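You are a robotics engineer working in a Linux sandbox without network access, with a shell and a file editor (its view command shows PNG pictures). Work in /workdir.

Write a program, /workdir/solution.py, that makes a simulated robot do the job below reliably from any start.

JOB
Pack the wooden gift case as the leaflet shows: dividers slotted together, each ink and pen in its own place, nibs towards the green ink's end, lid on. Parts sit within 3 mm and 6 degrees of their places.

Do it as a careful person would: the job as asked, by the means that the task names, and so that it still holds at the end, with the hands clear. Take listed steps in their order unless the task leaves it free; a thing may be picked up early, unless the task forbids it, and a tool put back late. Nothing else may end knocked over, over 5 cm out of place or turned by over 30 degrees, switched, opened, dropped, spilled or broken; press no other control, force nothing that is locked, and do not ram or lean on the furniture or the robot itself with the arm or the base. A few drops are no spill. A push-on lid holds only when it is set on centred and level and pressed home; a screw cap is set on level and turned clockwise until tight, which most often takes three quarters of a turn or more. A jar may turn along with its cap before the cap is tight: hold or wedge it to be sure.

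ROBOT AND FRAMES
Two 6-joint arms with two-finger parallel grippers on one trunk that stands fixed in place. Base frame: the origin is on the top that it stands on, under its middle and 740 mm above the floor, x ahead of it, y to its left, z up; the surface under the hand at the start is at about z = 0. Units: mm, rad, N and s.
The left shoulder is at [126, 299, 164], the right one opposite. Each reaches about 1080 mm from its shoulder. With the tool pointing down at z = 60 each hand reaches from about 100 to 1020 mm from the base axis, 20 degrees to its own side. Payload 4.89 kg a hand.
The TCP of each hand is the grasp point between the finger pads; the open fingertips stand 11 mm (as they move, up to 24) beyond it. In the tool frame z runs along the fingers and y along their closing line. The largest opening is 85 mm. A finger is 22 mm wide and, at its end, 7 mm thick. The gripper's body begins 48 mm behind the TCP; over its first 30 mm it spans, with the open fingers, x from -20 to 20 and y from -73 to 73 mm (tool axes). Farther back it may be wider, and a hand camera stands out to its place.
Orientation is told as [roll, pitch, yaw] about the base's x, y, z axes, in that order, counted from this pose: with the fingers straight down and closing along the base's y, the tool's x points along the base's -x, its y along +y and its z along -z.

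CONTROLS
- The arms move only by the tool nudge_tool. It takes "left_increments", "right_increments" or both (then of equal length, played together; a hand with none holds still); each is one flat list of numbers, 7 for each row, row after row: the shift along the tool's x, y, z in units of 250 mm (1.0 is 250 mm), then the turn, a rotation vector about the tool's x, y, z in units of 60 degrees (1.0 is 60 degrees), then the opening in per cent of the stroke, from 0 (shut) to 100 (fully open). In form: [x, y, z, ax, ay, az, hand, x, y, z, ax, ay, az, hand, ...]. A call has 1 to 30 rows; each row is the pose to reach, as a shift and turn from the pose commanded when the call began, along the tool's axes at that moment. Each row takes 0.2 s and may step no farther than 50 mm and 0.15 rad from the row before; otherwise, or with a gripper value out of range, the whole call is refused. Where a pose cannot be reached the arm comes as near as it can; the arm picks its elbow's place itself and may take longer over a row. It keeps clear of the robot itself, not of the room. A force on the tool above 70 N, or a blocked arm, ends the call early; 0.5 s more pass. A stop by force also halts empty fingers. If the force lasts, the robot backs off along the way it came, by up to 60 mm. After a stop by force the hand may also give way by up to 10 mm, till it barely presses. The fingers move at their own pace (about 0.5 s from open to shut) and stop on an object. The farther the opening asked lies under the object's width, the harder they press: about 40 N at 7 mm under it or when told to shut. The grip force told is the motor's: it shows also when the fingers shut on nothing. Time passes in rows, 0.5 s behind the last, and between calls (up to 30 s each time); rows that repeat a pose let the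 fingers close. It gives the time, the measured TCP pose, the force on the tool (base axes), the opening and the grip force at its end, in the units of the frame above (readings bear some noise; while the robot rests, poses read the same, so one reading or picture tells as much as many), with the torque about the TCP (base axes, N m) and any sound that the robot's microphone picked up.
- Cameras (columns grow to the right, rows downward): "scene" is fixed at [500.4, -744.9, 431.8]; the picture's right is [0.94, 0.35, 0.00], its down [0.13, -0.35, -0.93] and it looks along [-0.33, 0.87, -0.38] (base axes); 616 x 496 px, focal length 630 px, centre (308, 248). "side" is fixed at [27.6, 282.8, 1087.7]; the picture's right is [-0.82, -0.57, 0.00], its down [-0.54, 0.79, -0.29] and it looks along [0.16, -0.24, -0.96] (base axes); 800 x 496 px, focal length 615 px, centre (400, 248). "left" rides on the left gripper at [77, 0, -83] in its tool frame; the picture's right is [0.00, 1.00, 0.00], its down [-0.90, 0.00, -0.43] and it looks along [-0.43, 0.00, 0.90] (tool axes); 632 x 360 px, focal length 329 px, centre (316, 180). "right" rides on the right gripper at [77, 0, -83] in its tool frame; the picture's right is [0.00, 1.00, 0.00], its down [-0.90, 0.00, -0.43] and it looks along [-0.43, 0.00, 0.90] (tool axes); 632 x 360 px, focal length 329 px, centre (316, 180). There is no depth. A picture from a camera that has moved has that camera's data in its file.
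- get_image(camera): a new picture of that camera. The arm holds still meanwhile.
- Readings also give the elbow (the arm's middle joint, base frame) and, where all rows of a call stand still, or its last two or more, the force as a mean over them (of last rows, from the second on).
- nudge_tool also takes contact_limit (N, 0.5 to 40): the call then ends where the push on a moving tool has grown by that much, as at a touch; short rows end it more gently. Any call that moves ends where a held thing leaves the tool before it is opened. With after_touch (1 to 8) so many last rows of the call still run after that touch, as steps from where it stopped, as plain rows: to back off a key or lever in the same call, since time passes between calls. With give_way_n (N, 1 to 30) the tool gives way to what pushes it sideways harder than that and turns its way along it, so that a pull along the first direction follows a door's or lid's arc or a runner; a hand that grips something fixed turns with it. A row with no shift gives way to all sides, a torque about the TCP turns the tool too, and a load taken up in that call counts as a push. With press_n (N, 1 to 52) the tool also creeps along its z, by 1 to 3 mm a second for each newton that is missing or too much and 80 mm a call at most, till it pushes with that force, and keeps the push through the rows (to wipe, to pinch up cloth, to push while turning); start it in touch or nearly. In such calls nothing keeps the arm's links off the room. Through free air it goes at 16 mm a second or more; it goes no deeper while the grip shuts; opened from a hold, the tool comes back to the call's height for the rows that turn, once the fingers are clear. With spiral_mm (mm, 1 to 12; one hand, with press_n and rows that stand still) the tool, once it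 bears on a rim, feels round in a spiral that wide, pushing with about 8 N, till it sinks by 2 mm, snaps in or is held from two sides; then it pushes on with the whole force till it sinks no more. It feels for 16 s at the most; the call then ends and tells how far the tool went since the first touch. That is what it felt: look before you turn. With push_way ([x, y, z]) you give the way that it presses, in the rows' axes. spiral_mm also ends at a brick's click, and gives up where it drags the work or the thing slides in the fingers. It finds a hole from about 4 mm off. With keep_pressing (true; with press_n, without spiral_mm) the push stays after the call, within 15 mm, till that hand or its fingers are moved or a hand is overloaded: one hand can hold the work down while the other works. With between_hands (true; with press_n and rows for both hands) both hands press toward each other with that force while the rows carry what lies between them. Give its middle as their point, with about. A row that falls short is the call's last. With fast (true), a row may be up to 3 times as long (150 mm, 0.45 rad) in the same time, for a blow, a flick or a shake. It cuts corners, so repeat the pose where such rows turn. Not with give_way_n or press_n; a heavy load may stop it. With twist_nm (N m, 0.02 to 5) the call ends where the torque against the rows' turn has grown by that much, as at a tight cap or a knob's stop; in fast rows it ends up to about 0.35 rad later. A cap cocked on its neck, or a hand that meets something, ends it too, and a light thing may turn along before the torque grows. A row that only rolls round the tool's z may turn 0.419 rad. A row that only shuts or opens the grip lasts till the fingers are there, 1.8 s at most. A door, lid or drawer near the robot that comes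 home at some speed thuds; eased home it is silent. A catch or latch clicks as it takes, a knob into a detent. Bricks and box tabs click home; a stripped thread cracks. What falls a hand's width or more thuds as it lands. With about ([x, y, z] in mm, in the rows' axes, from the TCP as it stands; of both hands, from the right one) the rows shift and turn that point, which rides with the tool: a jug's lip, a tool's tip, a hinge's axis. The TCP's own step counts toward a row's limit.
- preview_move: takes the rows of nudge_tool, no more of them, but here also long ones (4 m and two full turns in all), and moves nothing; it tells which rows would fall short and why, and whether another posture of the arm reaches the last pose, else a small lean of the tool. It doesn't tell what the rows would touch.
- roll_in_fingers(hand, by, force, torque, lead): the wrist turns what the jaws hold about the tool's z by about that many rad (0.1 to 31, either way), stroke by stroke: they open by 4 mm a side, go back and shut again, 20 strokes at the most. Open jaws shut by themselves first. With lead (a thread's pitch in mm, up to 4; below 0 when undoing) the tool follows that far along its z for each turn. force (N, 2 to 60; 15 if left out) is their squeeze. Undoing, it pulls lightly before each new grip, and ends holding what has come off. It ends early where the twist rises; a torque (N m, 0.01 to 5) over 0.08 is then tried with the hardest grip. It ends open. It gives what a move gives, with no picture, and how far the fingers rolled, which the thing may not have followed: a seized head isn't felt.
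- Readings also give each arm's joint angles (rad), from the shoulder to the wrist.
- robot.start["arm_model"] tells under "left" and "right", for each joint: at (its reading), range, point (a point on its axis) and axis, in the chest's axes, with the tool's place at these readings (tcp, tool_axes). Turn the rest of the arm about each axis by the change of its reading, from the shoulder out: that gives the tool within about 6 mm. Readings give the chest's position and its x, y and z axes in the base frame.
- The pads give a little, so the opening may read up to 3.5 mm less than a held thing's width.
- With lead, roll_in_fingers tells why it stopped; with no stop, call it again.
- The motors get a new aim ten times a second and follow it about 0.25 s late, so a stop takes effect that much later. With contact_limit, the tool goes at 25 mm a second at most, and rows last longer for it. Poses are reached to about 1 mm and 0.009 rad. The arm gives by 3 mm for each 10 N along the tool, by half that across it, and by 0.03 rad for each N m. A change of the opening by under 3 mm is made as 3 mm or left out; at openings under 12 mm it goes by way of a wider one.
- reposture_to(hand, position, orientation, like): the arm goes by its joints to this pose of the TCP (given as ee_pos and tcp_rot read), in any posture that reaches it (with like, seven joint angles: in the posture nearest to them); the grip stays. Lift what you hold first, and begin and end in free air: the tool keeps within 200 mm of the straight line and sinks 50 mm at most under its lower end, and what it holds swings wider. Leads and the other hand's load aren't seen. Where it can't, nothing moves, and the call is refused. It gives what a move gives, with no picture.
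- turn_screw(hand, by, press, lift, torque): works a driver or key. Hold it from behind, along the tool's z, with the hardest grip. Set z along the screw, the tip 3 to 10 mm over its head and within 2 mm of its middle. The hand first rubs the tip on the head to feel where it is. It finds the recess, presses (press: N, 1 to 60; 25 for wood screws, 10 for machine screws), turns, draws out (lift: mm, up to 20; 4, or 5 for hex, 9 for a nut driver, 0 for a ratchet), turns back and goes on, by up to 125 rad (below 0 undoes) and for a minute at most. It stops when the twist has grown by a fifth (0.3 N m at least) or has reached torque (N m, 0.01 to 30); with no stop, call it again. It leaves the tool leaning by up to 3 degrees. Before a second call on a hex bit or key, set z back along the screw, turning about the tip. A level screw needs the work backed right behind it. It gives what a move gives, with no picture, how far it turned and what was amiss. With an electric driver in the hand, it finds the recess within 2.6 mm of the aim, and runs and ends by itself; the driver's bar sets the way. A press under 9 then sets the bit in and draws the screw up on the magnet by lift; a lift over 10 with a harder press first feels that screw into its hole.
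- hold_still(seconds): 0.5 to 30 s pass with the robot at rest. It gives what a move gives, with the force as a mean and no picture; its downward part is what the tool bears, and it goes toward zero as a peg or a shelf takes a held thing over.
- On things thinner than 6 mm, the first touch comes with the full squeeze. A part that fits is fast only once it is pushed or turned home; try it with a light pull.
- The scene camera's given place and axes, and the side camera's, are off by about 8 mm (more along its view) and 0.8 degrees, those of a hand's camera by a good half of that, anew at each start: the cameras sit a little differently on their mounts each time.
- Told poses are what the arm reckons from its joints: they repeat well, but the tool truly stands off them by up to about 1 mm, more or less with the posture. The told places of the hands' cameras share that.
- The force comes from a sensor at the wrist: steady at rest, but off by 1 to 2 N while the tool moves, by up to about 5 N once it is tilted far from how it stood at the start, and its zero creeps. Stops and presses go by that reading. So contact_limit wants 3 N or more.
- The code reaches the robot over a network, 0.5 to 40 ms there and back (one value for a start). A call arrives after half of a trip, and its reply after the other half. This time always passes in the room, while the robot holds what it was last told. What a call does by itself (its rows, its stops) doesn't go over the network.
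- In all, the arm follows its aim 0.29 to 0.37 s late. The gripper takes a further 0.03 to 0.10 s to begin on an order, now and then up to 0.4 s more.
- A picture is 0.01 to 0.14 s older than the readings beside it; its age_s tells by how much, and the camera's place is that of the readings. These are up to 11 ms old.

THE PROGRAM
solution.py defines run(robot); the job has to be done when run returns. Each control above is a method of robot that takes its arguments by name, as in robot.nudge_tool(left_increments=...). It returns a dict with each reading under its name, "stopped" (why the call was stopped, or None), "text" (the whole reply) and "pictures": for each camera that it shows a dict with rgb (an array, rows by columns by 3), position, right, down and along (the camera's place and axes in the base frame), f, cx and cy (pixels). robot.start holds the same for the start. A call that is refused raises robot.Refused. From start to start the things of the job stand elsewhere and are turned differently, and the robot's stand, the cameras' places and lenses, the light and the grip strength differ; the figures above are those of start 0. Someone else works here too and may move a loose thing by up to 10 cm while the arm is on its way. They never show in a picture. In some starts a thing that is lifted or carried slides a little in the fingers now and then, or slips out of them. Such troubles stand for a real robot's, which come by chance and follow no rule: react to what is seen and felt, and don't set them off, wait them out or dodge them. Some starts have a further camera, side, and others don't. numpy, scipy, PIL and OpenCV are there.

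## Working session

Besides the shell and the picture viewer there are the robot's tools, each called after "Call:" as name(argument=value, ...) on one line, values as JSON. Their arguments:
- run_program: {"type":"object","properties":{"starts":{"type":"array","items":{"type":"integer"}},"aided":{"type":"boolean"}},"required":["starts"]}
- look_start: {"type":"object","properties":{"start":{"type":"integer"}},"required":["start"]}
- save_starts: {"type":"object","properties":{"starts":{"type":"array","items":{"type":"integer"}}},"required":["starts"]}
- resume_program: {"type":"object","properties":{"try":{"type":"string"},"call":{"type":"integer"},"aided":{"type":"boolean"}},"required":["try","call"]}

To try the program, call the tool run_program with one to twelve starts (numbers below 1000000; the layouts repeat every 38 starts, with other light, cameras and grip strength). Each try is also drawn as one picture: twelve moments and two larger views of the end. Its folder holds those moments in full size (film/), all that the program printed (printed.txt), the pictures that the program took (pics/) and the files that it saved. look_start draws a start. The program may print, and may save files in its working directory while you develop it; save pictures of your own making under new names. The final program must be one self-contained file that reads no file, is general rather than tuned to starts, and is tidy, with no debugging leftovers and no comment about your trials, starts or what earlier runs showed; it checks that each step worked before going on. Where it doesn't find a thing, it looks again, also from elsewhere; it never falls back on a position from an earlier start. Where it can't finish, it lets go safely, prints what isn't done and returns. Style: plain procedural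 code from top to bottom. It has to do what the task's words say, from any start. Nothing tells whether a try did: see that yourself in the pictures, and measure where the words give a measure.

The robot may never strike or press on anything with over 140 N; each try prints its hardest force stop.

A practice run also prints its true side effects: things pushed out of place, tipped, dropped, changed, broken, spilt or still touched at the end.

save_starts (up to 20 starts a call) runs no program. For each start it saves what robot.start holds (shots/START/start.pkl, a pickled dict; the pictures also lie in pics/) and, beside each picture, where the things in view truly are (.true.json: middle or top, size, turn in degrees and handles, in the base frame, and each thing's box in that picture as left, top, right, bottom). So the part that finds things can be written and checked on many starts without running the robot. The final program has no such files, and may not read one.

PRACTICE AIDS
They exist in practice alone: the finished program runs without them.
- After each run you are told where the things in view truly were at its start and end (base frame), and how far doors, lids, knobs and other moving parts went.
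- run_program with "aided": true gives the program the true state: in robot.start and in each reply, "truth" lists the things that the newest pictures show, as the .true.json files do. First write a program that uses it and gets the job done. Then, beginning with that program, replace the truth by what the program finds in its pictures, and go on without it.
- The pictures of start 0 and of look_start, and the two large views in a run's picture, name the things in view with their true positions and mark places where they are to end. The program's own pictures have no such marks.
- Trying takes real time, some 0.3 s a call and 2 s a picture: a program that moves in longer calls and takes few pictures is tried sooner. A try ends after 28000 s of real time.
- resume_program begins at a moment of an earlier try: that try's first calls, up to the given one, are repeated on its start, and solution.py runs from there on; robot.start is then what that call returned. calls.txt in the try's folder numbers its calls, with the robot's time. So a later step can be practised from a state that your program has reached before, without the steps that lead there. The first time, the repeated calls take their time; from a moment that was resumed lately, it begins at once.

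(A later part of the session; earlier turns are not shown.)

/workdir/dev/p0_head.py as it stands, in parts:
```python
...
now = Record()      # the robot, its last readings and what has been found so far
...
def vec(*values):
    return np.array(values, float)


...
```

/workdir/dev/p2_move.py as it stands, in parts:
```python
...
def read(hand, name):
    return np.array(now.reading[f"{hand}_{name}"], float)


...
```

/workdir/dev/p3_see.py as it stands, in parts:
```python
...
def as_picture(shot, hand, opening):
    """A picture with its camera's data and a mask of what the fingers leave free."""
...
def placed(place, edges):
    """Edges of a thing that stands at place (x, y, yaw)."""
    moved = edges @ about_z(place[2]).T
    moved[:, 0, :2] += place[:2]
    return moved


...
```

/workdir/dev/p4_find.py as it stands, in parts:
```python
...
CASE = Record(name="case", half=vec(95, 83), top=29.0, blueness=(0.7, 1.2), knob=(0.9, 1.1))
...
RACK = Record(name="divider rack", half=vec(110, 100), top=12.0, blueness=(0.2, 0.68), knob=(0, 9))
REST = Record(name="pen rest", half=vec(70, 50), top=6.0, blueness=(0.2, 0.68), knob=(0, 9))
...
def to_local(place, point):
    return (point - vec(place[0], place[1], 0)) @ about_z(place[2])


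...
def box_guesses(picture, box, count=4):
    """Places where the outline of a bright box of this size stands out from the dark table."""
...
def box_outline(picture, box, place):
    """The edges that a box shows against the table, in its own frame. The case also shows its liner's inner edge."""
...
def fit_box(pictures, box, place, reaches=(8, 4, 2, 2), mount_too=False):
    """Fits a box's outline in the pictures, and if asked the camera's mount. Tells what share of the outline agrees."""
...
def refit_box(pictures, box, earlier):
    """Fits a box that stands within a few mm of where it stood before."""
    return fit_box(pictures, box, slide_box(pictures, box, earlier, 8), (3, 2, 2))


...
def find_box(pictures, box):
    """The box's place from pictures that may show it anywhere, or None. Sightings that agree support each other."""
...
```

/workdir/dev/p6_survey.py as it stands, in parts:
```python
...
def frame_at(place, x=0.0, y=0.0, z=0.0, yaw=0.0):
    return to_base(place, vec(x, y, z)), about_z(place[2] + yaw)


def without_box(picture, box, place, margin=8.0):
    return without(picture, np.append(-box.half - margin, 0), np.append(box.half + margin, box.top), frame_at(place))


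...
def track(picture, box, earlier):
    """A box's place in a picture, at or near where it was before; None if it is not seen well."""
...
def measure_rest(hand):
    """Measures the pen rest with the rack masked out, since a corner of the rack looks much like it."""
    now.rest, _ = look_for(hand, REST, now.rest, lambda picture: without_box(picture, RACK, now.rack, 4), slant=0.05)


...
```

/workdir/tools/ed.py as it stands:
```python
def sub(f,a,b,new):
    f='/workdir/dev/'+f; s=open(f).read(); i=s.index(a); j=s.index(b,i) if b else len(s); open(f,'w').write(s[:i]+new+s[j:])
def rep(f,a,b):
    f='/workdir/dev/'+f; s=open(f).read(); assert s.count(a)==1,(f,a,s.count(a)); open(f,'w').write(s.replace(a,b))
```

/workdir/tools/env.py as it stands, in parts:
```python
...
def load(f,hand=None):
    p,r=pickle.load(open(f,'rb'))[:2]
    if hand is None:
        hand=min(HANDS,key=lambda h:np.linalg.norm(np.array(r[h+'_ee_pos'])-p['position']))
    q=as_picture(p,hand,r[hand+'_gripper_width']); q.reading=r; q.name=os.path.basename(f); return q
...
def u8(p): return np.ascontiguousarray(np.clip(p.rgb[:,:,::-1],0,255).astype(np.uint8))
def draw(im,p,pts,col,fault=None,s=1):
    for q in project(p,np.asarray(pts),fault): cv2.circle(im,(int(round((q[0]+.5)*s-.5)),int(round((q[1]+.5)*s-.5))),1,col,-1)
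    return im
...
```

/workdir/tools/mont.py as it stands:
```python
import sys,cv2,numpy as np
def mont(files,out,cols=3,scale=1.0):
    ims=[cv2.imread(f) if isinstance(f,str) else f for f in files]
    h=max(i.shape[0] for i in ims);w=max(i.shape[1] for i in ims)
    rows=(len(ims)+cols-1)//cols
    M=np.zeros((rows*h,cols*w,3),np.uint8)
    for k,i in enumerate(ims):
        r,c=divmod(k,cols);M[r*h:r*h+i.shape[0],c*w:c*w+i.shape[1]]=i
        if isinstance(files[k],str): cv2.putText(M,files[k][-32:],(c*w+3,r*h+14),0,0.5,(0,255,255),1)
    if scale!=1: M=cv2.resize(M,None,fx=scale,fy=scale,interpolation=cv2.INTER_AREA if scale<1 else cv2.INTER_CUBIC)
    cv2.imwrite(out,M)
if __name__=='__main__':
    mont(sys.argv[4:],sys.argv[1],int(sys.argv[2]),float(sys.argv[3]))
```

```bash
cd /workdir && cat dev/p6_survey.py; sed -n '1,/^PEN_SHAPE/p' dev/p4_find.py
```

```text
# ---------------------------------------------------------------- looking round

RACKED_TOP, SLOTS = 33.0, (-80, -40, 0, 40, 80)
STATIONS = {"left": ((330, 330, 0.3), (330, 60, 0.0), (240, 100, 0.55), (260, -80, 0.3)),
            "right": ((350, -560, 0.7), (330, -380, 0.05), (280, -400, 0.3), (250, -120, 0.3), (200, -120, 0.6))}
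CASE_VIEWS = ((0, 280, 0.1, 0), (-1.5, 260, 0.1, 70), (-2.3, 210, 0.05, 0), (-0.7, 300, 0.3, -90),
              (0, 200, 0.2, 0), (0.7, 300, 0.3, 90), (1.5, 260, 0.1, -70), (2.3, 210, 0.25, 0))


def look_round(hand, shift=(0, 0)):
    """Pictures of this hand's side of the table from high above."""
    take_turn(hand)
    rise(hand)
    pictures = []
    for x, y, lean in STATIONS[hand]:
        axes = tool_axes(0, lean)
        pose = vec(x + shift[0], y + shift[1], 430) - axes @ CAMERA_AT, axes
        if clearance(hand, *pose, idle_balls(hand)) > 8 and try_travel(hand, *pose):
            pictures.append(take_picture(hand))
    return pictures


def without(picture, low, high, frame):
    """The picture with a block that has this frame masked out."""
    masked = Record(**vars(picture))
    masked.free = picture.free.copy()
    outline = project(picture, corners(low, high) @ frame[1].T + frame[0])
    cv2.fillConvexPoly(masked.free, cv2.convexHull(np.clip(outline, -3000, 3000).astype(np.int32)), 0)
    return masked


def frame_at(place, x=0.0, y=0.0, z=0.0, yaw=0.0):
    return to_base(place, vec(x, y, z)), about_z(place[2] + yaw)


def without_box(picture, box, place, margin=8.0):
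    return without(picture, np.append(-box.half - margin, 0), np.append(box.half + margin, box.top), frame_at(place))


def leaflet_balls(pictures):
    """Balls that cover the leaflet, a white board that leans back from a straight foot line."""
    middle, half, pitch = vec(620, 0, 0), vec(200, 480), 4.0
    white = 0
    for picture in pictures:
        pale = picture.rgb.min(axis=2) > 0.8 * picture.rgb.max(axis=2)
        bright = picture.grey > 2.2 * np.percentile(picture.grey, 25)
        white = np.maximum(white, level_view(picture, (pale & bright) * picture.free, middle, 0, half, pitch))
    white = cv2.morphologyEx(white, cv2.MORPH_CLOSE, np.ones((4, 4)))
    white = cv2.morphologyEx(white, cv2.MORPH_OPEN, np.ones((20, 3)))
    wide = np.flatnonzero(white.sum(axis=0) * pitch > 180)
    if len(wide) == 0:
        return NOTHING
    foot = wide[0] * pitch + middle[0] - half[0]
    span = np.flatnonzero(white[:, wide[0]:wide[0] + 10].any(axis=1)) * pitch + middle[1] - half[1]
    return np.vstack([balls(vec(foot + 16, y, 0), vec(foot + 166, y, 235), 25, 10)
                      for y in np.linspace(span[0] + 10, span[-1] - 10, int(np.ptp(span) / 30) + 2)])


def calibrate(hand):
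    """Finds how this hand's camera sits on its mount, from the case's rim seen from several sides."""
    target = np.append(now.case[:2], CASE.top)
    best_viewer(target, 250, [hand])
    heading = np.arctan2(*(target - ARM_BASE[hand])[1::-1]) + SIDE[hand] * 0.3
    pictures = []
    for turn, distance, slant, aside in CASE_VIEWS:
        picture = look_at(hand, target, distance, slant, heading + turn + vec(0, 0.3, -0.3), aside)
        if picture is not None:
            pictures.append(picture)
    if len(pictures) < 3:
        raise Trouble(f"the {hand} camera cannot see the case from enough sides")
    places = [now.case] + [find_box([picture], CASE) for picture in pictures[:3]]
    fits = [fit_box(pictures, CASE, place, (10, 6, 3, 2, 2), mount_too=True) for place in places if place is not None]
    fit = max(fits, key=lambda fit: fit.share)
    if fit.share < 0.8:
        raise Trouble(f"the {hand} camera could not be measured against the case")
    now.mount_fault[hand], now.case = fit.fault, nearest_turn(fit.place, now.case)


def nearest_turn(place, earlier):
    """A box is the same after a half turn: keeps the yaw that it had before."""
    return vec(place[0], place[1], earlier[2] + wrap(place[2] - earlier[2], np.pi))


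def search(box, pictures, hands, known=()):
    """Finds a box in these pictures, else in new ones from other places."""
    for hand, shift in [(None, None)] + [(hand, shift) for shift in ((70, 60), (-30, -70)) for hand in hands]:
        if hand is not None:
            pictures = look_round(hand, shift)
        for other in known:
            pictures = [without_box(picture, *other) for picture in pictures]
        place = find_box(pictures, box)
        if place is not None:
            return place
    raise Trouble(f"the {box.name} was not found")


def track(picture, box, earlier):
    """A box's place in a picture, at or near where it was before; None if it is not seen well."""
    fit = refit_box([picture], box, earlier)
    if fit.share < 0.8 or fit.cover == 0:
        fits = [refit_box([picture], box, fit_box([picture], box, guess).place) for guess in box_guesses(picture, box)
                if np.hypot(*(guess - earlier)[:2]) < 150]
        fit = max([fit] + fits, key=lambda fit: fit.share * fit.cover)
    return nearest_turn(fit.place, earlier) if fit.share > 0.65 and fit.cover > 0.3 else None


def look_for(hand, box, earlier, hide=lambda picture: picture, yaw=None, spot=0.0, slant=0.25, nearest=240):
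    """Measures a box from above a spot on its y axis, from ever higher and from other sides until it shows well."""
    yaw = tool_angles(now.aim[hand][1])[0] if yaw is None else yaw
    for distance, turn in ((nearest, 0), (330, 0), (420, 0.8), (330, -1.6)):
        picture = look_at(hand, to_base(earlier, vec(0, spot, box.top)), distance, slant, yaw + turn + ROUND_ABOUT)
        place = None if picture is None else track(hide(picture), box, earlier)
        if place is not None and np.hypot(*(place - earlier)[:2]) < 30:
            return place, picture
        earlier = earlier if place is None else place
    raise Trouble(f"the {box.name} is not where it was")


def measure_rest(hand):
    """Measures the pen rest with the rack masked out, since a corner of the rack looks much like it."""
    now.rest, _ = look_for(hand, REST, now.rest, lambda picture: without_box(picture, RACK, now.rack, 4), slant=0.05)


def note_inks(pictures):
    """Notes where each bottle outside the case stands, from the picture that sees it most nearly from above."""
    sightings = [(np.hypot(*(cap.middle - picture.position)[:2]), cap)
                 for picture in pictures for cap in find_caps(picture)
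                 if np.any(np.abs(to_local(now.case, cap.middle)[:2]) > CASE.half + 8)]
    for _, cap in sorted(sightings, key=lambda sighting: -sighting[0]):
        now.inks[ink_of(cap)] = cap.middle
    return {ink_of(cap) for _, cap in sightings}


def sort_rack(picture):
    """Which slots of the rack hold which dividers: the long ones are paler than the rack, the notched ones redder."""
    def greenness(across, height):
        points = [to_base(now.rack, vec(along, across, height)) for along in np.linspace(-70, 70, 40)]
        colour = colour_at(picture, np.array(points))
        return colour[1] / colour[0]

    rack = np.nanmedian([greenness(across, RACK.top) for across in (-94, -60, -20, 20, 60, 94)])
    shades = {across: greenness(across, RACKED_TOP) / rack for across in SLOTS}
    say(np.array(list(shades.values())))
    order = sorted(shades, key=shades.get)
    return {"long": sorted(order[3:]), "notched": sorted(order[:3])}


def survey(again):
    for hand in HANDS:
        rise(hand, 340)
    right, left = (look_round(hand, (30 * again, -40 * again)) for hand in ("right", "left"))
    now.case = search(CASE, left + right, HANDS)
    now.rack = search(RACK, left, HANDS)
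    known = [(RACK, now.rack), (CASE, now.case)]
    now.rest, now.lid = search(REST, left, ["left"], known), search(LID, right + left, HANDS[::-1], known)
    now.bounds = vec(now.rack[0] + 440, now.rack[1] + 570)
    now.tall_things = leaflet_balls([without_box(without_box(picture, CASE, now.case, 20), LID, now.lid, 20)
                                     for picture in left])
    for hand in HANDS:
        calibrate(hand)
    now.inks = {}
    note_inks(right + left)
    take_turn("left")
    now.rack, picture = look_for("left", RACK, now.rack)
    now.slots, now.racked = sort_rack(picture), set(SLOTS)
    measure_rest("left")
    now.rest[2] += np.pi * (to_local(now.rest, frame_at(now.rack)[0])[1] < 0)       # its y points to the rack

# ---------------------------------------------------------------- finding things

MOUNT_FIRMNESS = np.array([0.2, 0.2, 0.12, 90, 90, 90])
EDGE_BIAS = 0.22        # blur shifts a bright edge outward by this many pixels
CASE = Record(name="case", half=vec(95, 83), top=29.0, blueness=(0.7, 1.2), knob=(0.9, 1.1))
WALL, LINER, LINER_TOP = 5.0, 4.0, 35.0
LID = Record(name="lid", half=vec(95, 83), top=34.0, blueness=(0.75, 1.6), knob=(0.3, 0.78))
RACK = Record(name="divider rack", half=vec(110, 100), top=12.0, blueness=(0.2, 0.68), knob=(0, 9))
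REST = Record(name="pen rest", half=vec(70, 50), top=6.0, blueness=(0.2, 0.68), knob=(0, 9))


def level_view(picture, image, place, height, half, pitch):
    """The image laid out on a level plane round place; columns run along the place's x and rows along its y."""
    position, axes = camera_pose(picture)
    count = 2 * np.round(np.array(half) / pitch).astype(int) + 1
    frame = about_z(place[2]) * pitch
    first = vec(place[0], place[1], height) - frame[:, :2] @ (count // 2)
    lens = np.array([[picture.f, 0, picture.centre[0]], [0, picture.f, picture.centre[1]], [0, 0, 1]])
    warp = lens @ axes.T @ np.column_stack([frame[:, 0], frame[:, 1], first - position])
    return cv2.warpPerspective(image, warp, (int(count[0]), int(count[1])),
                               flags=cv2.INTER_LINEAR | cv2.WARP_INVERSE_MAP)


def to_base(place, point):
    return point @ about_z(place[2]).T + vec(place[0], place[1], 0)


def to_local(place, point):
    return (point - vec(place[0], place[1], 0)) @ about_z(place[2])


def below(picture):
    """The place on the table at the picture's middle."""
    return np.append(on_level(picture, picture.centre, 0.0)[:2], 0.0)


def box_guesses(picture, box, count=4):
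    """Places where the outline of a bright box of this size stands out from the dark table."""
    pitch, cells = 3.0, 140
    brightness = cv2.GaussianBlur(np.log(picture.grey + 12), (0, 0), 0.8)
    free = cv2.erode(picture.free, np.ones((9, 9), np.uint8), borderValue=0).astype(np.float32)
    along = np.arange(-cells, cells + 1) * pitch
    guesses = []
    for yaw in np.radians(np.arange(0, 180, 4)):
        place = below(picture) + [0, 0, yaw]
        eye = to_local(place, camera_pose(picture)[0])
        views = [[level_view(picture, image, place, height, (along[-1],) * 2, pitch) for image in (brightness, free)]
                 for height in (box.top, 0.0)]
        score = 0
        for axis in (0, 1):
            rises = [np.gradient(view, axis=1 - axis) * (seen > 0.99) for view, seen in views]
            for sign in (-1, 1):
                faces_eye = (sign * (eye[axis] - along) > 0).reshape((1, -1) if axis == 0 else (-1, 1))
                step = np.clip(-sign * np.where(faces_eye, rises[1], rises[0]) * 5 - 0.2, 0, 1)
                length = int(2 * box.half[1 - axis] / pitch) | 1
                side = cv2.blur(step, (1, length) if axis == 0 else (length, 1))
                side = np.roll(side, -sign * round(box.half[axis] / pitch), 1 - axis)
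                score = score + np.sqrt(np.maximum(side, 0) + 0.05)
        for _ in range(count):
            row, column = np.unravel_index(np.argmax(score), score.shape)
            guesses.append((score[row, column], np.append(to_base(place, vec(along[column], along[row], 0))[:2], yaw)))
            score[max(row - 20, 0):row + 20, max(column - 20, 0):column + 20] = 0
    kept = []
    for _, place in sorted(guesses, key=lambda guess: -guess[0]):
        if all(np.hypot(*(place - other)[:2]) > 40 or abs(wrap(place[2] - other[2], np.pi)) > 0.5 for other in kept):
            kept.append(place)
    return kept[:count]


def box_outline(picture, box, place):
    """The edges that a box shows against the table, in its own frame. The case also shows its liner's inner edge."""
    eye = to_local(place, camera_pose(picture)[0])
    edges = []
    for axis in (0, 1):
        for sign in (-1, 1):
            outward, half = sign * np.eye(3)[axis], box.half[axis]
            slant = (half - eye @ outward) / (eye[2] - box.top)     # above 0 where the outer face is hidden
            lines = [(0, box.top * (slant > 0), -outward)] if box is not CASE or 0 < slant < 0.75 else []
            if box is CASE:
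                lines += [(WALL + LINER, LINER_TOP, outward)] + [(WALL, LINER_TOP, -outward)] * int(slant > 0.95)
            for inset, height, bright in lines:
                middle = outward * (half - inset) + height * UP
                lengthwise = np.eye(3)[1 - axis] * (box.half[1 - axis] - inset - 3)
                edges.append(edge(middle - lengthwise, middle + lengthwise, bright))
    return np.vstack(edges)


def slide_box(pictures, box, place, reach):
    """Slides a box along its x and then its y, by up to reach, to where its edges show the most contrast."""
    shifts = np.arange(-reach, reach + 0.1, 0.5)
    for axis in (0, 1):
        way, marks = about_z(place[2])[:, axis], 0
        for picture in pictures:
            outline = box_outline(picture, box, place)
            edges = placed(place, outline[outline[:, 2, axis] != 0])
            dark, bright = (project(picture, edges[:, 0] + side * edges[:, 2] + shifts[:, None, None] * way)
                            for side in (-1, 1))
            rise = np.log((sample(picture.grey, bright) + 12) / (sample(picture.grey, dark) + 12))
            marks = marks + (rise.clip(-0.2, 0.6) * in_sight(picture, dark) * in_sight(picture, bright)).sum(axis=1)
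        place = place + shifts[np.argmax(marks - 1e-6 * np.abs(shifts))] * way
    return place


def fit_box(pictures, box, place, reaches=(8, 4, 2, 2), mount_too=False):
    """Fits a box's outline in the pictures, and if asked the camera's mount. Tells what share of the outline agrees."""
    values = np.append(place, now.mount_fault.get(pictures[0].hand, np.zeros(6))) if mount_too else place
    firmness = np.append([0.01, 0.01, 0.5], MOUNT_FIRMNESS)[:len(values)]
    for reach in reaches:
        outlines = [box_outline(picture, box, values) for picture in pictures]
        hits = [find_edges(picture, placed(values, outline), reach, fault=values[3:] if mount_too else None)
                for picture, outline in zip(pictures, outlines)]
        used = np.vstack([outline[hit.found] for outline, hit in zip(outlines, hits)])
        trust = np.where(used[:, 0, 2] > 0, 1.0, 0.3)

        def misfit(tried):
            fault = tried[3:] if mount_too else None
            return trust * np.concatenate([misses(picture, hit, to_base(tried, outline[:, 0]), fault) - EDGE_BIAS
                                           for picture, hit, outline in zip(pictures, hits, outlines)])

        values = solve(misfit, values, values * (np.arange(len(values)) < 3), firmness, max(0.3, reach / 4 - 0.2))
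    good = np.abs(misfit(values) / trust) < 0.9
    firm = np.abs(used[good, 2, :2]).sum(axis=0).min() >= 15
    return Record(place=values[:3], fault=values[3:], share=good.sum() / max(sum(hit.visible.sum() for hit in hits), 1),
                  cover=firm * good.sum() / sum(len(outline) for outline in outlines))


def refit_box(pictures, box, earlier):
    """Fits a box that stands within a few mm of where it stood before."""
    return fit_box(pictures, box, slide_box(pictures, box, earlier, 8), (3, 2, 2))


def colour_at(picture, points):
    """The median colour that the picture shows at these points; NaN if they are hardly seen."""
    pixels = project(picture, points)
    colours = sample(picture.rgb, pixels[None])[0][in_sight(picture, pixels)]
    return np.median(colours, axis=0) if len(colours) > len(points) / 4 else np.full(3, np.nan)


def looks_like(picture, box, place):
    """Tells the boxes apart: the racks are more orange than the table, and the lid has a brown knob in its middle."""
    spread = np.array([[x, y, 0] for x in np.linspace(-0.7, 0.7, 11) for y in np.linspace(-0.7, 0.7, 11)])
    outline = placed(place, box_outline(picture, LID if box is CASE else box, place))
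    inner, table, knob = (np.divide(*colour_at(picture, points)[[2, 0]] + 1) for points in (
        to_base(place, spread * np.append(box.half, 0) + 8 * UP), outline[:, 0] - 6 * outline[:, 2],
        to_base(place, 5 * CIRCLE + (box.top + 10) * UP)))
    return box.blueness[0] < inner / table < box.blueness[1] and box.knob[0] < knob / inner < box.knob[1]


def find_box(pictures, box):
    """The box's place from pictures that may show it anywhere, or None. Sightings that agree support each other."""
    sightings, best = [], (0.35, None)
    for picture in pictures:
        fits = [fit_box([picture], box, guess, mount_too=picture.hand not in now.mount_fault)
                for guess in box_guesses(picture, box)]
        sightings += [(fit.share * fit.cover, fit.place, picture) for fit in fits
                      if fit.share * fit.cover > 0.35 and looks_like(picture, box, fit.place)]
        for score, place, seen_in in sightings:
            support = [other[0]
                       for other in sightings if np.hypot(*(other[1] - place)[:2]) < 20 and other[2] is not seen_in]
            best = max(best, (score + 0.5 * max(support, default=0), place), key=lambda found: found[0])
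        if best[0] > 1.15:
            break
    return best[1]


PEN_SHAPE = np.array([[-79, 0.5], [-77, 2.0], [-40, 2.8], [0, 3.2], [15, 3.3], [21, 3.6], [31, 5.2], [36, 5.4],
```

```bash
cd /workdir && python3 - <<'E'
import cv2,numpy as np,glob,os
F=sorted(glob.glob('/workdir/runs/058_start145/pics/*_left.png'),key=lambda f:int(os.path.basename(f).split('_')[0]))
F=[f for f in F if 0<int(os.path.basename(f).split('_')[0])<=110]
print([os.path.basename(f) for f in F])
ims=[]
for f in F[:16]:
    im=cv2.resize(cv2.imread(f),None,fx=.7,fy=.7,interpolation=cv2.INTER_AREA); cv2.putText(im,os.path.basename(f),(4,18),0,.6,(0,255,255),2); ims.append(im)
while len(ims)%4: ims.append(ims[0]*0)
cv2.imwrite('/workdir/view/a.png',np.vstack([np.hstack(ims[i:i+4]) for i in range(0,len(ims),4)]))
E
```

```text
['028_left.png', '031_left.png', '034_left.png', '038_left.png', '041_left.png', '045_left.png', '048_left.png', '052_left.png', '055_left.png', '058_left.png', '062_left.png', '065_left.png', '103_left.png', '106_left.png', '110_left.png']
```

View /workdir/view/a.png

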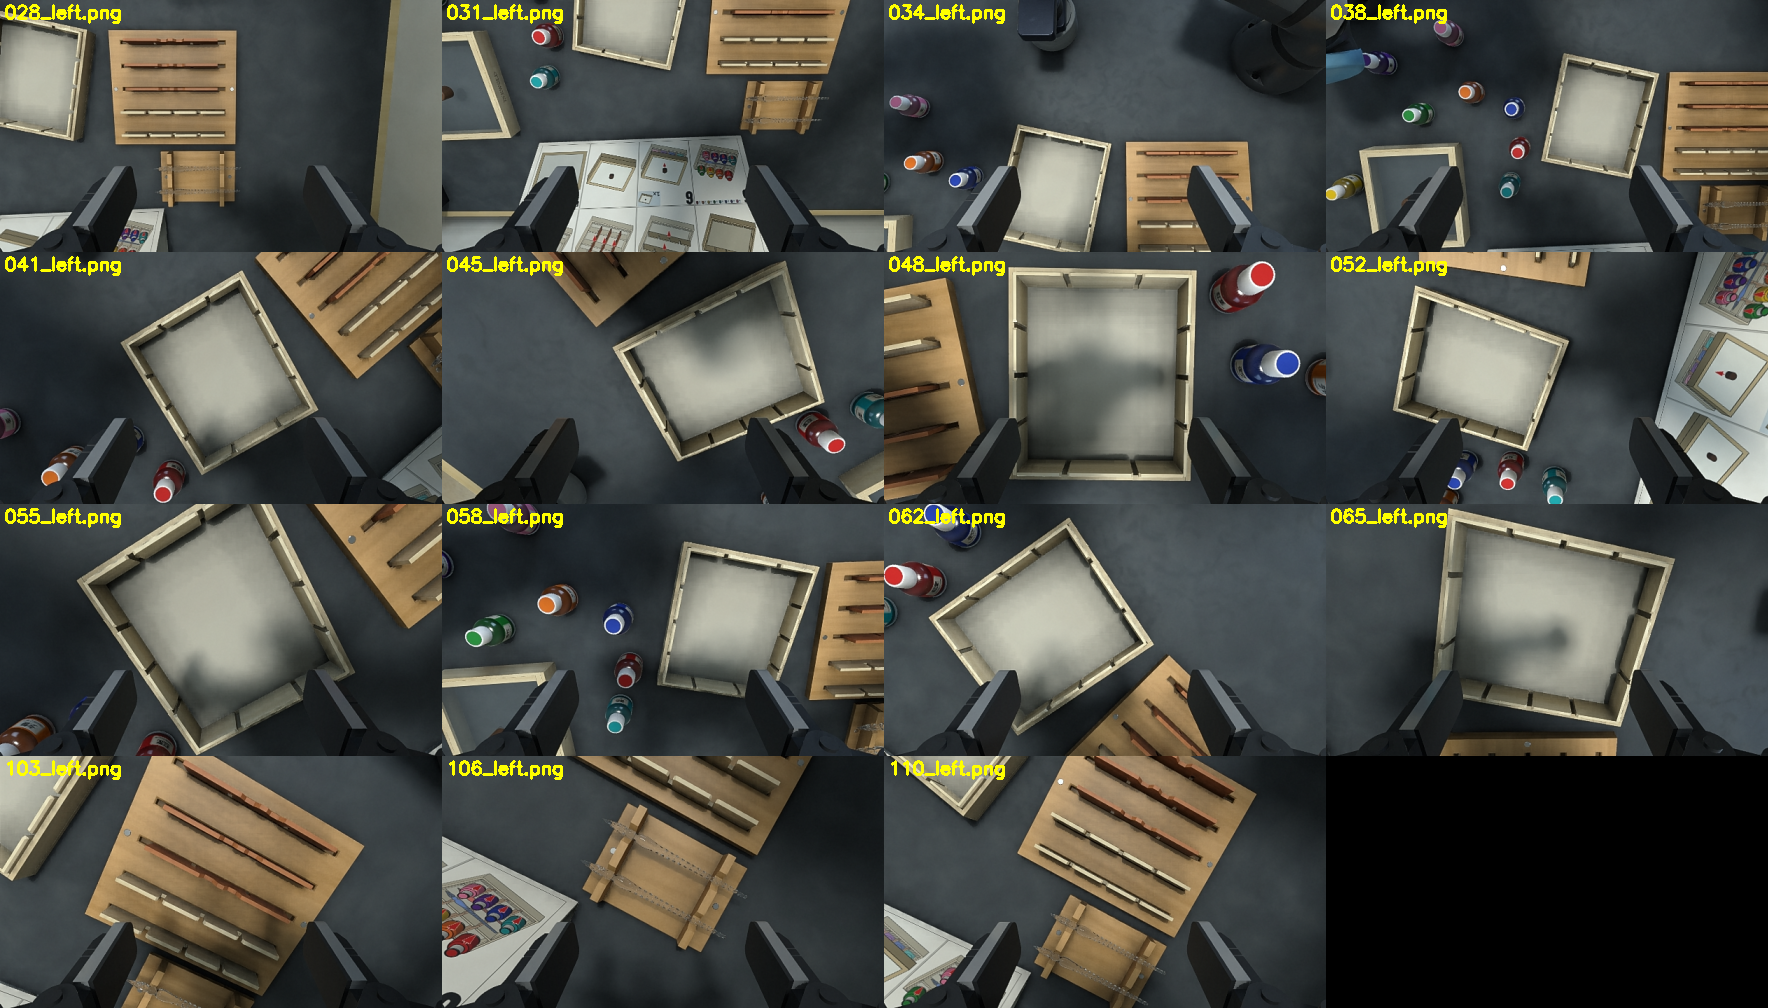

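```bash
cd /workdir && cat > /tmp/rs.py <<'E'
import sys; sys.path.insert(0,'/workdir/tools')
exec(open('/workdir/tools/env.py').read())
def pic(f):
    s=json.load(open(f[:-3]+'json')); s['rgb']=cv2.imread(f)[:,:,::-1]
    return as_picture(s,'left' if 'left' in f else 'right',85.0)
d='/workdir/runs/058_start145/pics/%03d_left.png'
cal=[pic(d%n) for n in (41,45,48,52,55,58,62,65)]
fit=fit_box(cal,CASE,vec(305,12,np.radians(-12)),(10,6,3,2,2),mount_too=True); print(fit.place,fit.share,fit.fault)
now.mount_fault['left']=fit.fault
rack=track(pic(d%103),RACK,vec(325,250,np.pi/2)); print('rack',rack)
for n in (106,285,110):
    p=without_box(pic(d%n),RACK,rack,4)
    for e in (vec(490,290,np.pi/2),vec(493,287,np.pi/2+0.02),vec(486,293,np.pi/2-0.02)):
        f=refit_box([p],REST,e); print(n,'refit',f.place.round(2),round(f.share,2),round(f.cover,2),'track',track(p,REST,e))
    for g in box_guesses(p,REST):
        f=refit_box([p],REST,fit_box([p],REST,g).place); print('   guess',f.place.round(2),round(f.share,2),round(f.cover,2))
p=without_box(pic(d%106),RACK,rack,4); im=cv2.resize(u8(p)//2+(u8(p)//2)*p.free[...,None],None,fx=2,fy=2,interpolation=cv2.INTER_CUBIC)
for pl,col in ((vec(490,290,np.pi/2),(0,255,0)),(vec(470.5,294,0),(0,0,255))):
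    draw(im,p,placed(pl,box_outline(p,REST,pl))[:,0],col,s=2)
cv2.imwrite('/workdir/view/a.png',im)
E
python3 /tmp/rs.py
```

```text
[ 3.05631031e+02  1.18421543e+01 -2.06700092e-01] 0.9486362026213249 [-4.62657505e-01  2.64653683e+00  2.25448718e+00  6.73185355e-03
  7.96721619e-03  1.52952042e-03]
rack [325.6774504  249.74253201   1.57070295]
106 refit [490.87 289.12   1.57] 0.52 0.52 track [470.14997258 293.86468907   3.14073819]
106 refit [490.76 289.14   1.57] 0.65 0.65 track None
106 refit [490.87 289.13   1.57] 0.53 0.53 track [ 4.70149973e+02  2.93864689e+02 -8.54467378e-04]
   guess [490.87 289.13   1.57] 0.52 0.52
   guess [470.15 293.86  -0.  ] 0.73 0.49
   guess [497.94 291.06   0.58] 0.12 0.0
   guess [496.22 283.41   2.56] 0.11 0.0
285 refit [490.9  289.5    1.57] 0.85 0.85 track [490.8957874  289.49631269   1.57068756]
285 refit [490.91 289.49   1.57] 0.84 0.83 track [490.90742651 289.48756628   1.57113925]
285 refit [490.88 289.5    1.57] 0.85 0.85 track [490.87916599 289.49831793   1.5707352 ]
   guess [490.89 289.5    1.57] 0.85 0.85
   guess [511.05 269.73  -0.  ] 0.4 0.36
   guess [421.84 288.85   1.59] 0.7 0.32
   guess [474.89 296.19   2.11] 0.11 0.0
110 refit [490.2  289.53   1.57] 0.64 0.61 track None
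110 refit [490.2  289.51   1.57] 0.64 0.61 track None
110 refit [490.2  289.53   1.57] 0.64 0.61 track None
   guess [490.2  289.53   1.57] 0.64 0.61
   guess [511.94 269.75  -0.  ] 0.5 0.41
   guess [337.91  20.95   2.94] 1.0 0.4
   guess [353.39  -2.72   1.36] 1.0 0.41
```

View /workdir/view/a.png

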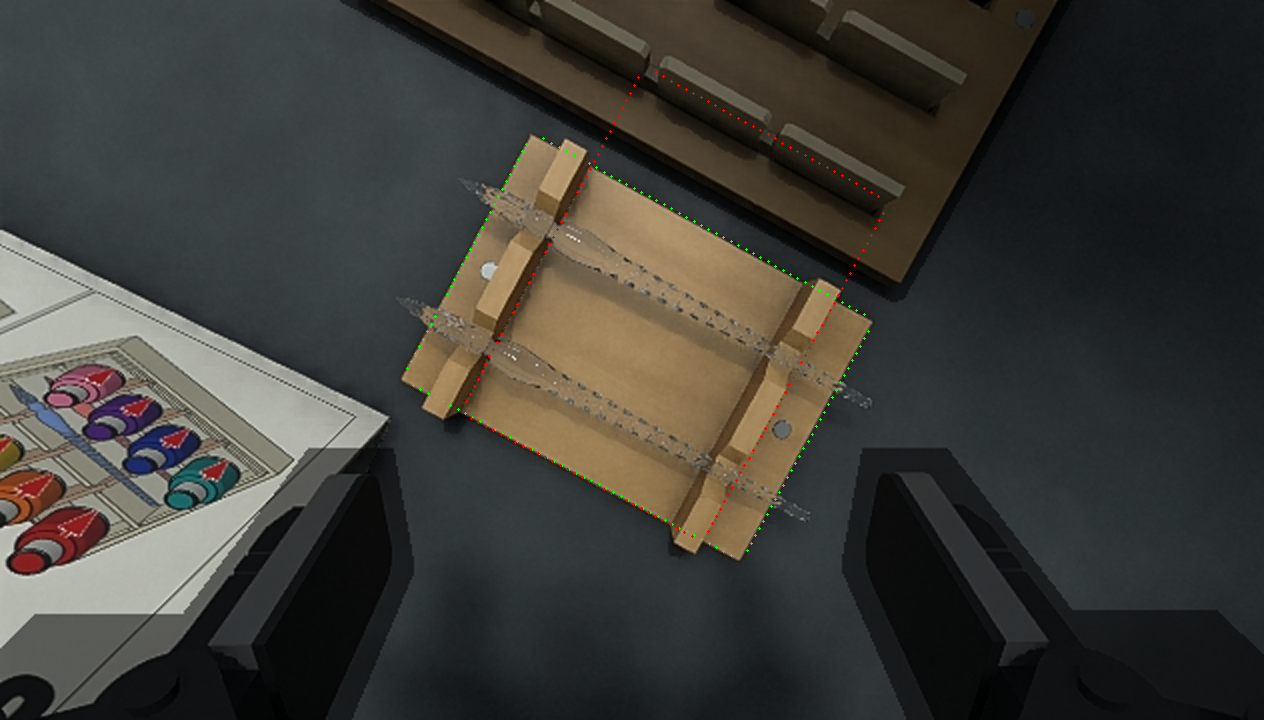

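```bash
cd /workdir && cat > /tmp/rs2.py <<'E'
import sys; sys.path.insert(0,'/workdir/tools')
exec(open('/workdir/tools/env.py').read())
def pic(f):
    s=json.load(open(f[:-3]+'json')); s['rgb']=cv2.imread(f)[:,:,::-1]
    return as_picture(s,'left' if 'left' in f else 'right',85.0)
C={141:(322,-84,-170,200,365),142:(264,-7,89,250,315),143:(331,84,-92,300,365),144:(393,107,54,400,365),145:(305,12,-12,250,365),146:(321,62,-101,300,365),147:(197,107,-3,350,315),148:(407,63,-97,300,365),149:(452,99,176,300,365),150:(417,-43,-91,200,365),151:(413,25,-162,300,365),152:(213,96,64,350,315)}
S=[]
def aim(sh,z): p=np.array(sh['position']); d=np.array(sh['along']); t=(z-p[2])/d[2]; return p+t*d,t
for s,(x,y,a,ry,rx) in C.items():
    now.mount_fault={}
    F=sorted((f for f in glob.glob(f'/workdir/runs/058_start{s}/pics/*_left.png')),key=lambda f:int(os.path.basename(f).split('_')[0]))
    num=lambda f:int(os.path.basename(f).split('_')[0])
    J={f:json.load(open(f[:-3]+'json')) for f in F}
    cal=[pic(f) for f in F if 35<num(f)<80 and np.hypot(*(aim(J[f],29)[0][:2]-[x,y]))<100 and aim(J[f],29)[1]<330]
    fit=fit_box(cal,CASE,vec(x,y,np.radians(a)),(10,6,3,2,2),mount_too=True); now.mount_fault['left']=fit.fault
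    rack=vec(rx-40,ry,np.pi/2); rest=vec(rx+125,ry+40,np.pi/2)
    for f in F:
        p,t=aim(J[f],6)
        if num(f)>60 and np.hypot(*(p[:2]-rest[:2]))<12 and t>225:
            S.append((s,num(f),without_box(pic(f),RACK,rack,4),fit.fault,rest,t))
pickle.dump(S,open('/tmp/restset.pk','wb'))
print([(s,n,round(t)) for s,n,_,_,_,t in S])
for half,top in (((70,50),6),((69.6,50),6),((69.6,49.6),6),((70,49.6),6),((69.3,49.3),6),((70,50),5),((70,50),4),((70,50),3),((70.4,50.4),6)):
    REST.half,REST.top=vec(*half),top; out=[]
    for s,n,p,fault,rest,t in S:
        now.mount_fault['left']=fault; f=refit_box([p],REST,rest); out.append(f.cover)
    print(half,top,np.round(out,2),round(np.mean(out),2))
E
python3 /tmp/rs2.py
```

```text
[(141, 106, 241), (142, 108, 240), (144, 107, 240), (145, 106, 240), (146, 109, 240), (147, 109, 240), (150, 107, 240), (151, 108, 240), (151, 111, 330)]
(70, 50) 6 [0.84 0.88 0.71 0.52 0.87 0.87 0.64 0.53 0.89] 0.75
(69.6, 50) 6 [0.85 0.89 0.81 0.67 0.85 0.87 0.74 0.72 0.89] 0.81
(69.6, 49.6) 6 [0.85 0.88 0.86 0.87 0.85 0.87 0.86 0.88 0.89] 0.87
(70, 49.6) 6 [0.85 0.89 0.76 0.71 0.87 0.87 0.68 0.69 0.89] 0.8
(69.3, 49.3) 6 [0.45 0.76 0.75 0.86 0.43 0.49 0.82 0.86 0.89] 0.7
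(70, 50) 5 [0.85 0.88 0.87 0.87 0.87 0.87 0.85 0.88 0.89] 0.87
(70, 50) 4 [0.86 0.87 0.85 0.88 0.84 0.87 0.87 0.88 0.89] 0.87
(70, 50) 3 [0.43 0.69 0.68 0.86 0.46 0.68 0.67 0.67 0.89] 0.67
(70.4, 50.4) 6 [0.45 0.45 0.43 0.37 0.44 0.44 0.43 0.45 0.45] 0.44
```

```bash
cd /workdir && python3 - <<'E'
import sys; sys.path.insert(0,'tools')
from ed import rep
rep('p4_find.py','half=vec(70, 50), top=6.0','half=vec(69.6, 49.6), top=6.0')
rep('p6_survey.py','''    measure_rest("left")
    now.rest[2] += np.pi * (to_local(now.rest, frame_at(now.rack)[0])[1] < 0)       # its y points to the rack
''','''    measure_rest("left")
''')
rep('p6_survey.py','''without_box(picture, RACK, now.rack, 4), slant=0.05)
''','''without_box(picture, RACK, now.rack, 4), slant=0.05)
    now.rest[2] += np.pi * (to_local(now.rest, frame_at(now.rack)[0])[1] < 0)       # its y points to the rack
''')
E
cat > /tmp/rs3.py <<'E'
import sys; sys.path.insert(0,'/workdir/tools')
exec(open('/workdir/tools/env.py').read())
def pic(f):
    s=json.load(open(f[:-3]+'json')); s['rgb']=cv2.imread(f)[:,:,::-1]
    return as_picture(s,'left' if 'left' in f else 'right',85.0)
C={141:(322,-84,-170,200,365),142:(264,-7,89,250,315),143:(331,84,-92,300,365),144:(393,107,54,400,365),145:(305,12,-12,250,365),146:(321,62,-101,300,365),147:(197,107,-3,350,315),148:(407,63,-97,300,365),149:(452,99,176,300,365),150:(417,-43,-91,200,365),151:(413,25,-162,300,365),152:(213,96,64,350,315)}
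def aim(sh,z): p=np.array(sh['position']); d=np.array(sh['along']); t=(z-p[2])/d[2]; return p+t*d,t
for s,(x,y,a,ry,rx) in C.items():
    now.mount_fault={}
    F=sorted((f for f in glob.glob(f'/workdir/runs/058_start{s}/pics/*_left.png')),key=lambda f:int(os.path.basename(f).split('_')[0]))
    num=lambda f:int(os.path.basename(f).split('_')[0])
    J={f:json.load(open(f[:-3]+'json')) for f in F}
    rack=vec(rx-40,ry,np.pi/2); rest=vec(rx+125,ry+40,np.pi/2)
    left=[pic(f) for f in F if 0<num(f)<50 and J[f]['position'][2]>420]
    found=find_box([without_box(without_box(p,RACK,rack),CASE,vec(x,y,np.radians(a))) for p in left],REST)
    cal=[pic(f) for f in F if 35<num(f)<80 and np.hypot(*(aim(J[f],29)[0][:2]-[x,y]))<100 and aim(J[f],29)[1]<330]
    fit=fit_box(cal,CASE,vec(x,y,np.radians(a)),(10,6,3,2,2),mount_too=True); now.mount_fault['left']=fit.fault
    out=[];rk=[]
    for f in F:
        p,t=aim(J[f],6)
        if 60<num(f)<300 and np.hypot(*(p[:2]-rest[:2]))<25 and t>225:
            q=without_box(pic(f),RACK,rack,4); r=track(q,REST,found); out.append((num(f),round(float(refit_box([q],REST,found).share),2),None if r is None else (r-rest).round(2).tolist()))
        if 60<num(f)<300 and np.hypot(*(p[:2]-rack[:2]))<90 and 320>t>225:
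            rk.append(round(float(refit_box([pic(f)],RACK,rack).share),2))
    print(s,(found-rest).round(2),out,'rack',rk)
E
python3 /tmp/rs3.py
```

```text
141 [ 0.82  0.62 -0.  ] [(106, 0.85, [-1.01, -0.85, 0.0])] rack [1.0, 1.0, 1.0, 1.0, 1.0, 1.0]
142 [4.16 1.49 0.01] [(108, 0.88, [-0.06, -1.04, 0.0])] rack [1.0, 1.0, 1.0, 1.0, 1.0, 1.0]
143 [ 3.48 10.29 -0.  ] [(109, 0.57, [0.09, -0.39, -0.0]), (112, 0.63, [-0.32, -0.44, -0.0])] rack [1.0, 1.0, 1.0, 1.0, 1.0, 0.99]
144 [-0.55  3.15  0.  ] [(107, 0.86, [-0.25, 0.62, 0.0])] rack [1.0, 1.0, 1.0, 1.0, 1.0, 1.0]
145 [ 2.45 -1.44 -0.  ] [(106, 0.87, [0.55, -0.52, -0.0]), (285, 0.85, [0.79, -0.45, -0.0])] rack [1.0, 1.0, 1.0, 1.0, 1.0, 1.0]
146 [ 2.77 -4.75 -0.01] [(109, 0.85, [-1.15, 0.11, -0.0])] rack [1.0, 1.0, 1.0, 1.0, 1.0, 1.0]
147 [ 0.5   3.05 -0.  ] [(109, 0.87, [0.36, -0.72, -0.0])] rack [1.0, 1.0, 1.0, 1.0, 1.0, 1.0]
148 [1.33 2.6  0.01] [(107, 0.87, [-1.75, -0.14, 0.0])] rack [1.0, 1.0, 1.0, 1.0, 1.0, 0.99]
149 [ 1.680e+00  1.162e+01 -1.000e-02] [(110, 0.58, [-0.53, 0.53, 0.0])] rack [1.0, 1.0, 1.0, 1.0, 1.0, 1.0]
150 [ 2.88 -2.9  -0.  ] [(107, 0.86, [1.1, -0.47, -0.0])] rack [1.0, 1.0, 1.0, 1.0, 1.0, 1.0]
151 [-0.54  3.77 -0.  ] [(108, 0.88, [0.53, 0.17, -0.0]), (111, 0.89, [0.68, 0.07, -0.0])] rack [1.0, 1.0, 1.0, 1.0, 1.0, 1.0]
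152 [-10.15  -2.1   -0.  ] [(107, 0.44, [-0.03, 0.31, -0.0])] rack [1.0, 1.0, 1.0, 1.0, 1.0, 1.0]
```

```bash
cd /workdir && python3 tools/final.py && python3 -m py_compile solution.py && cp solution.py /tmp/solution_059.py
```

```text
unused [] dups []
attrs never read []
1943 lines; 0 over 120; say 0
```

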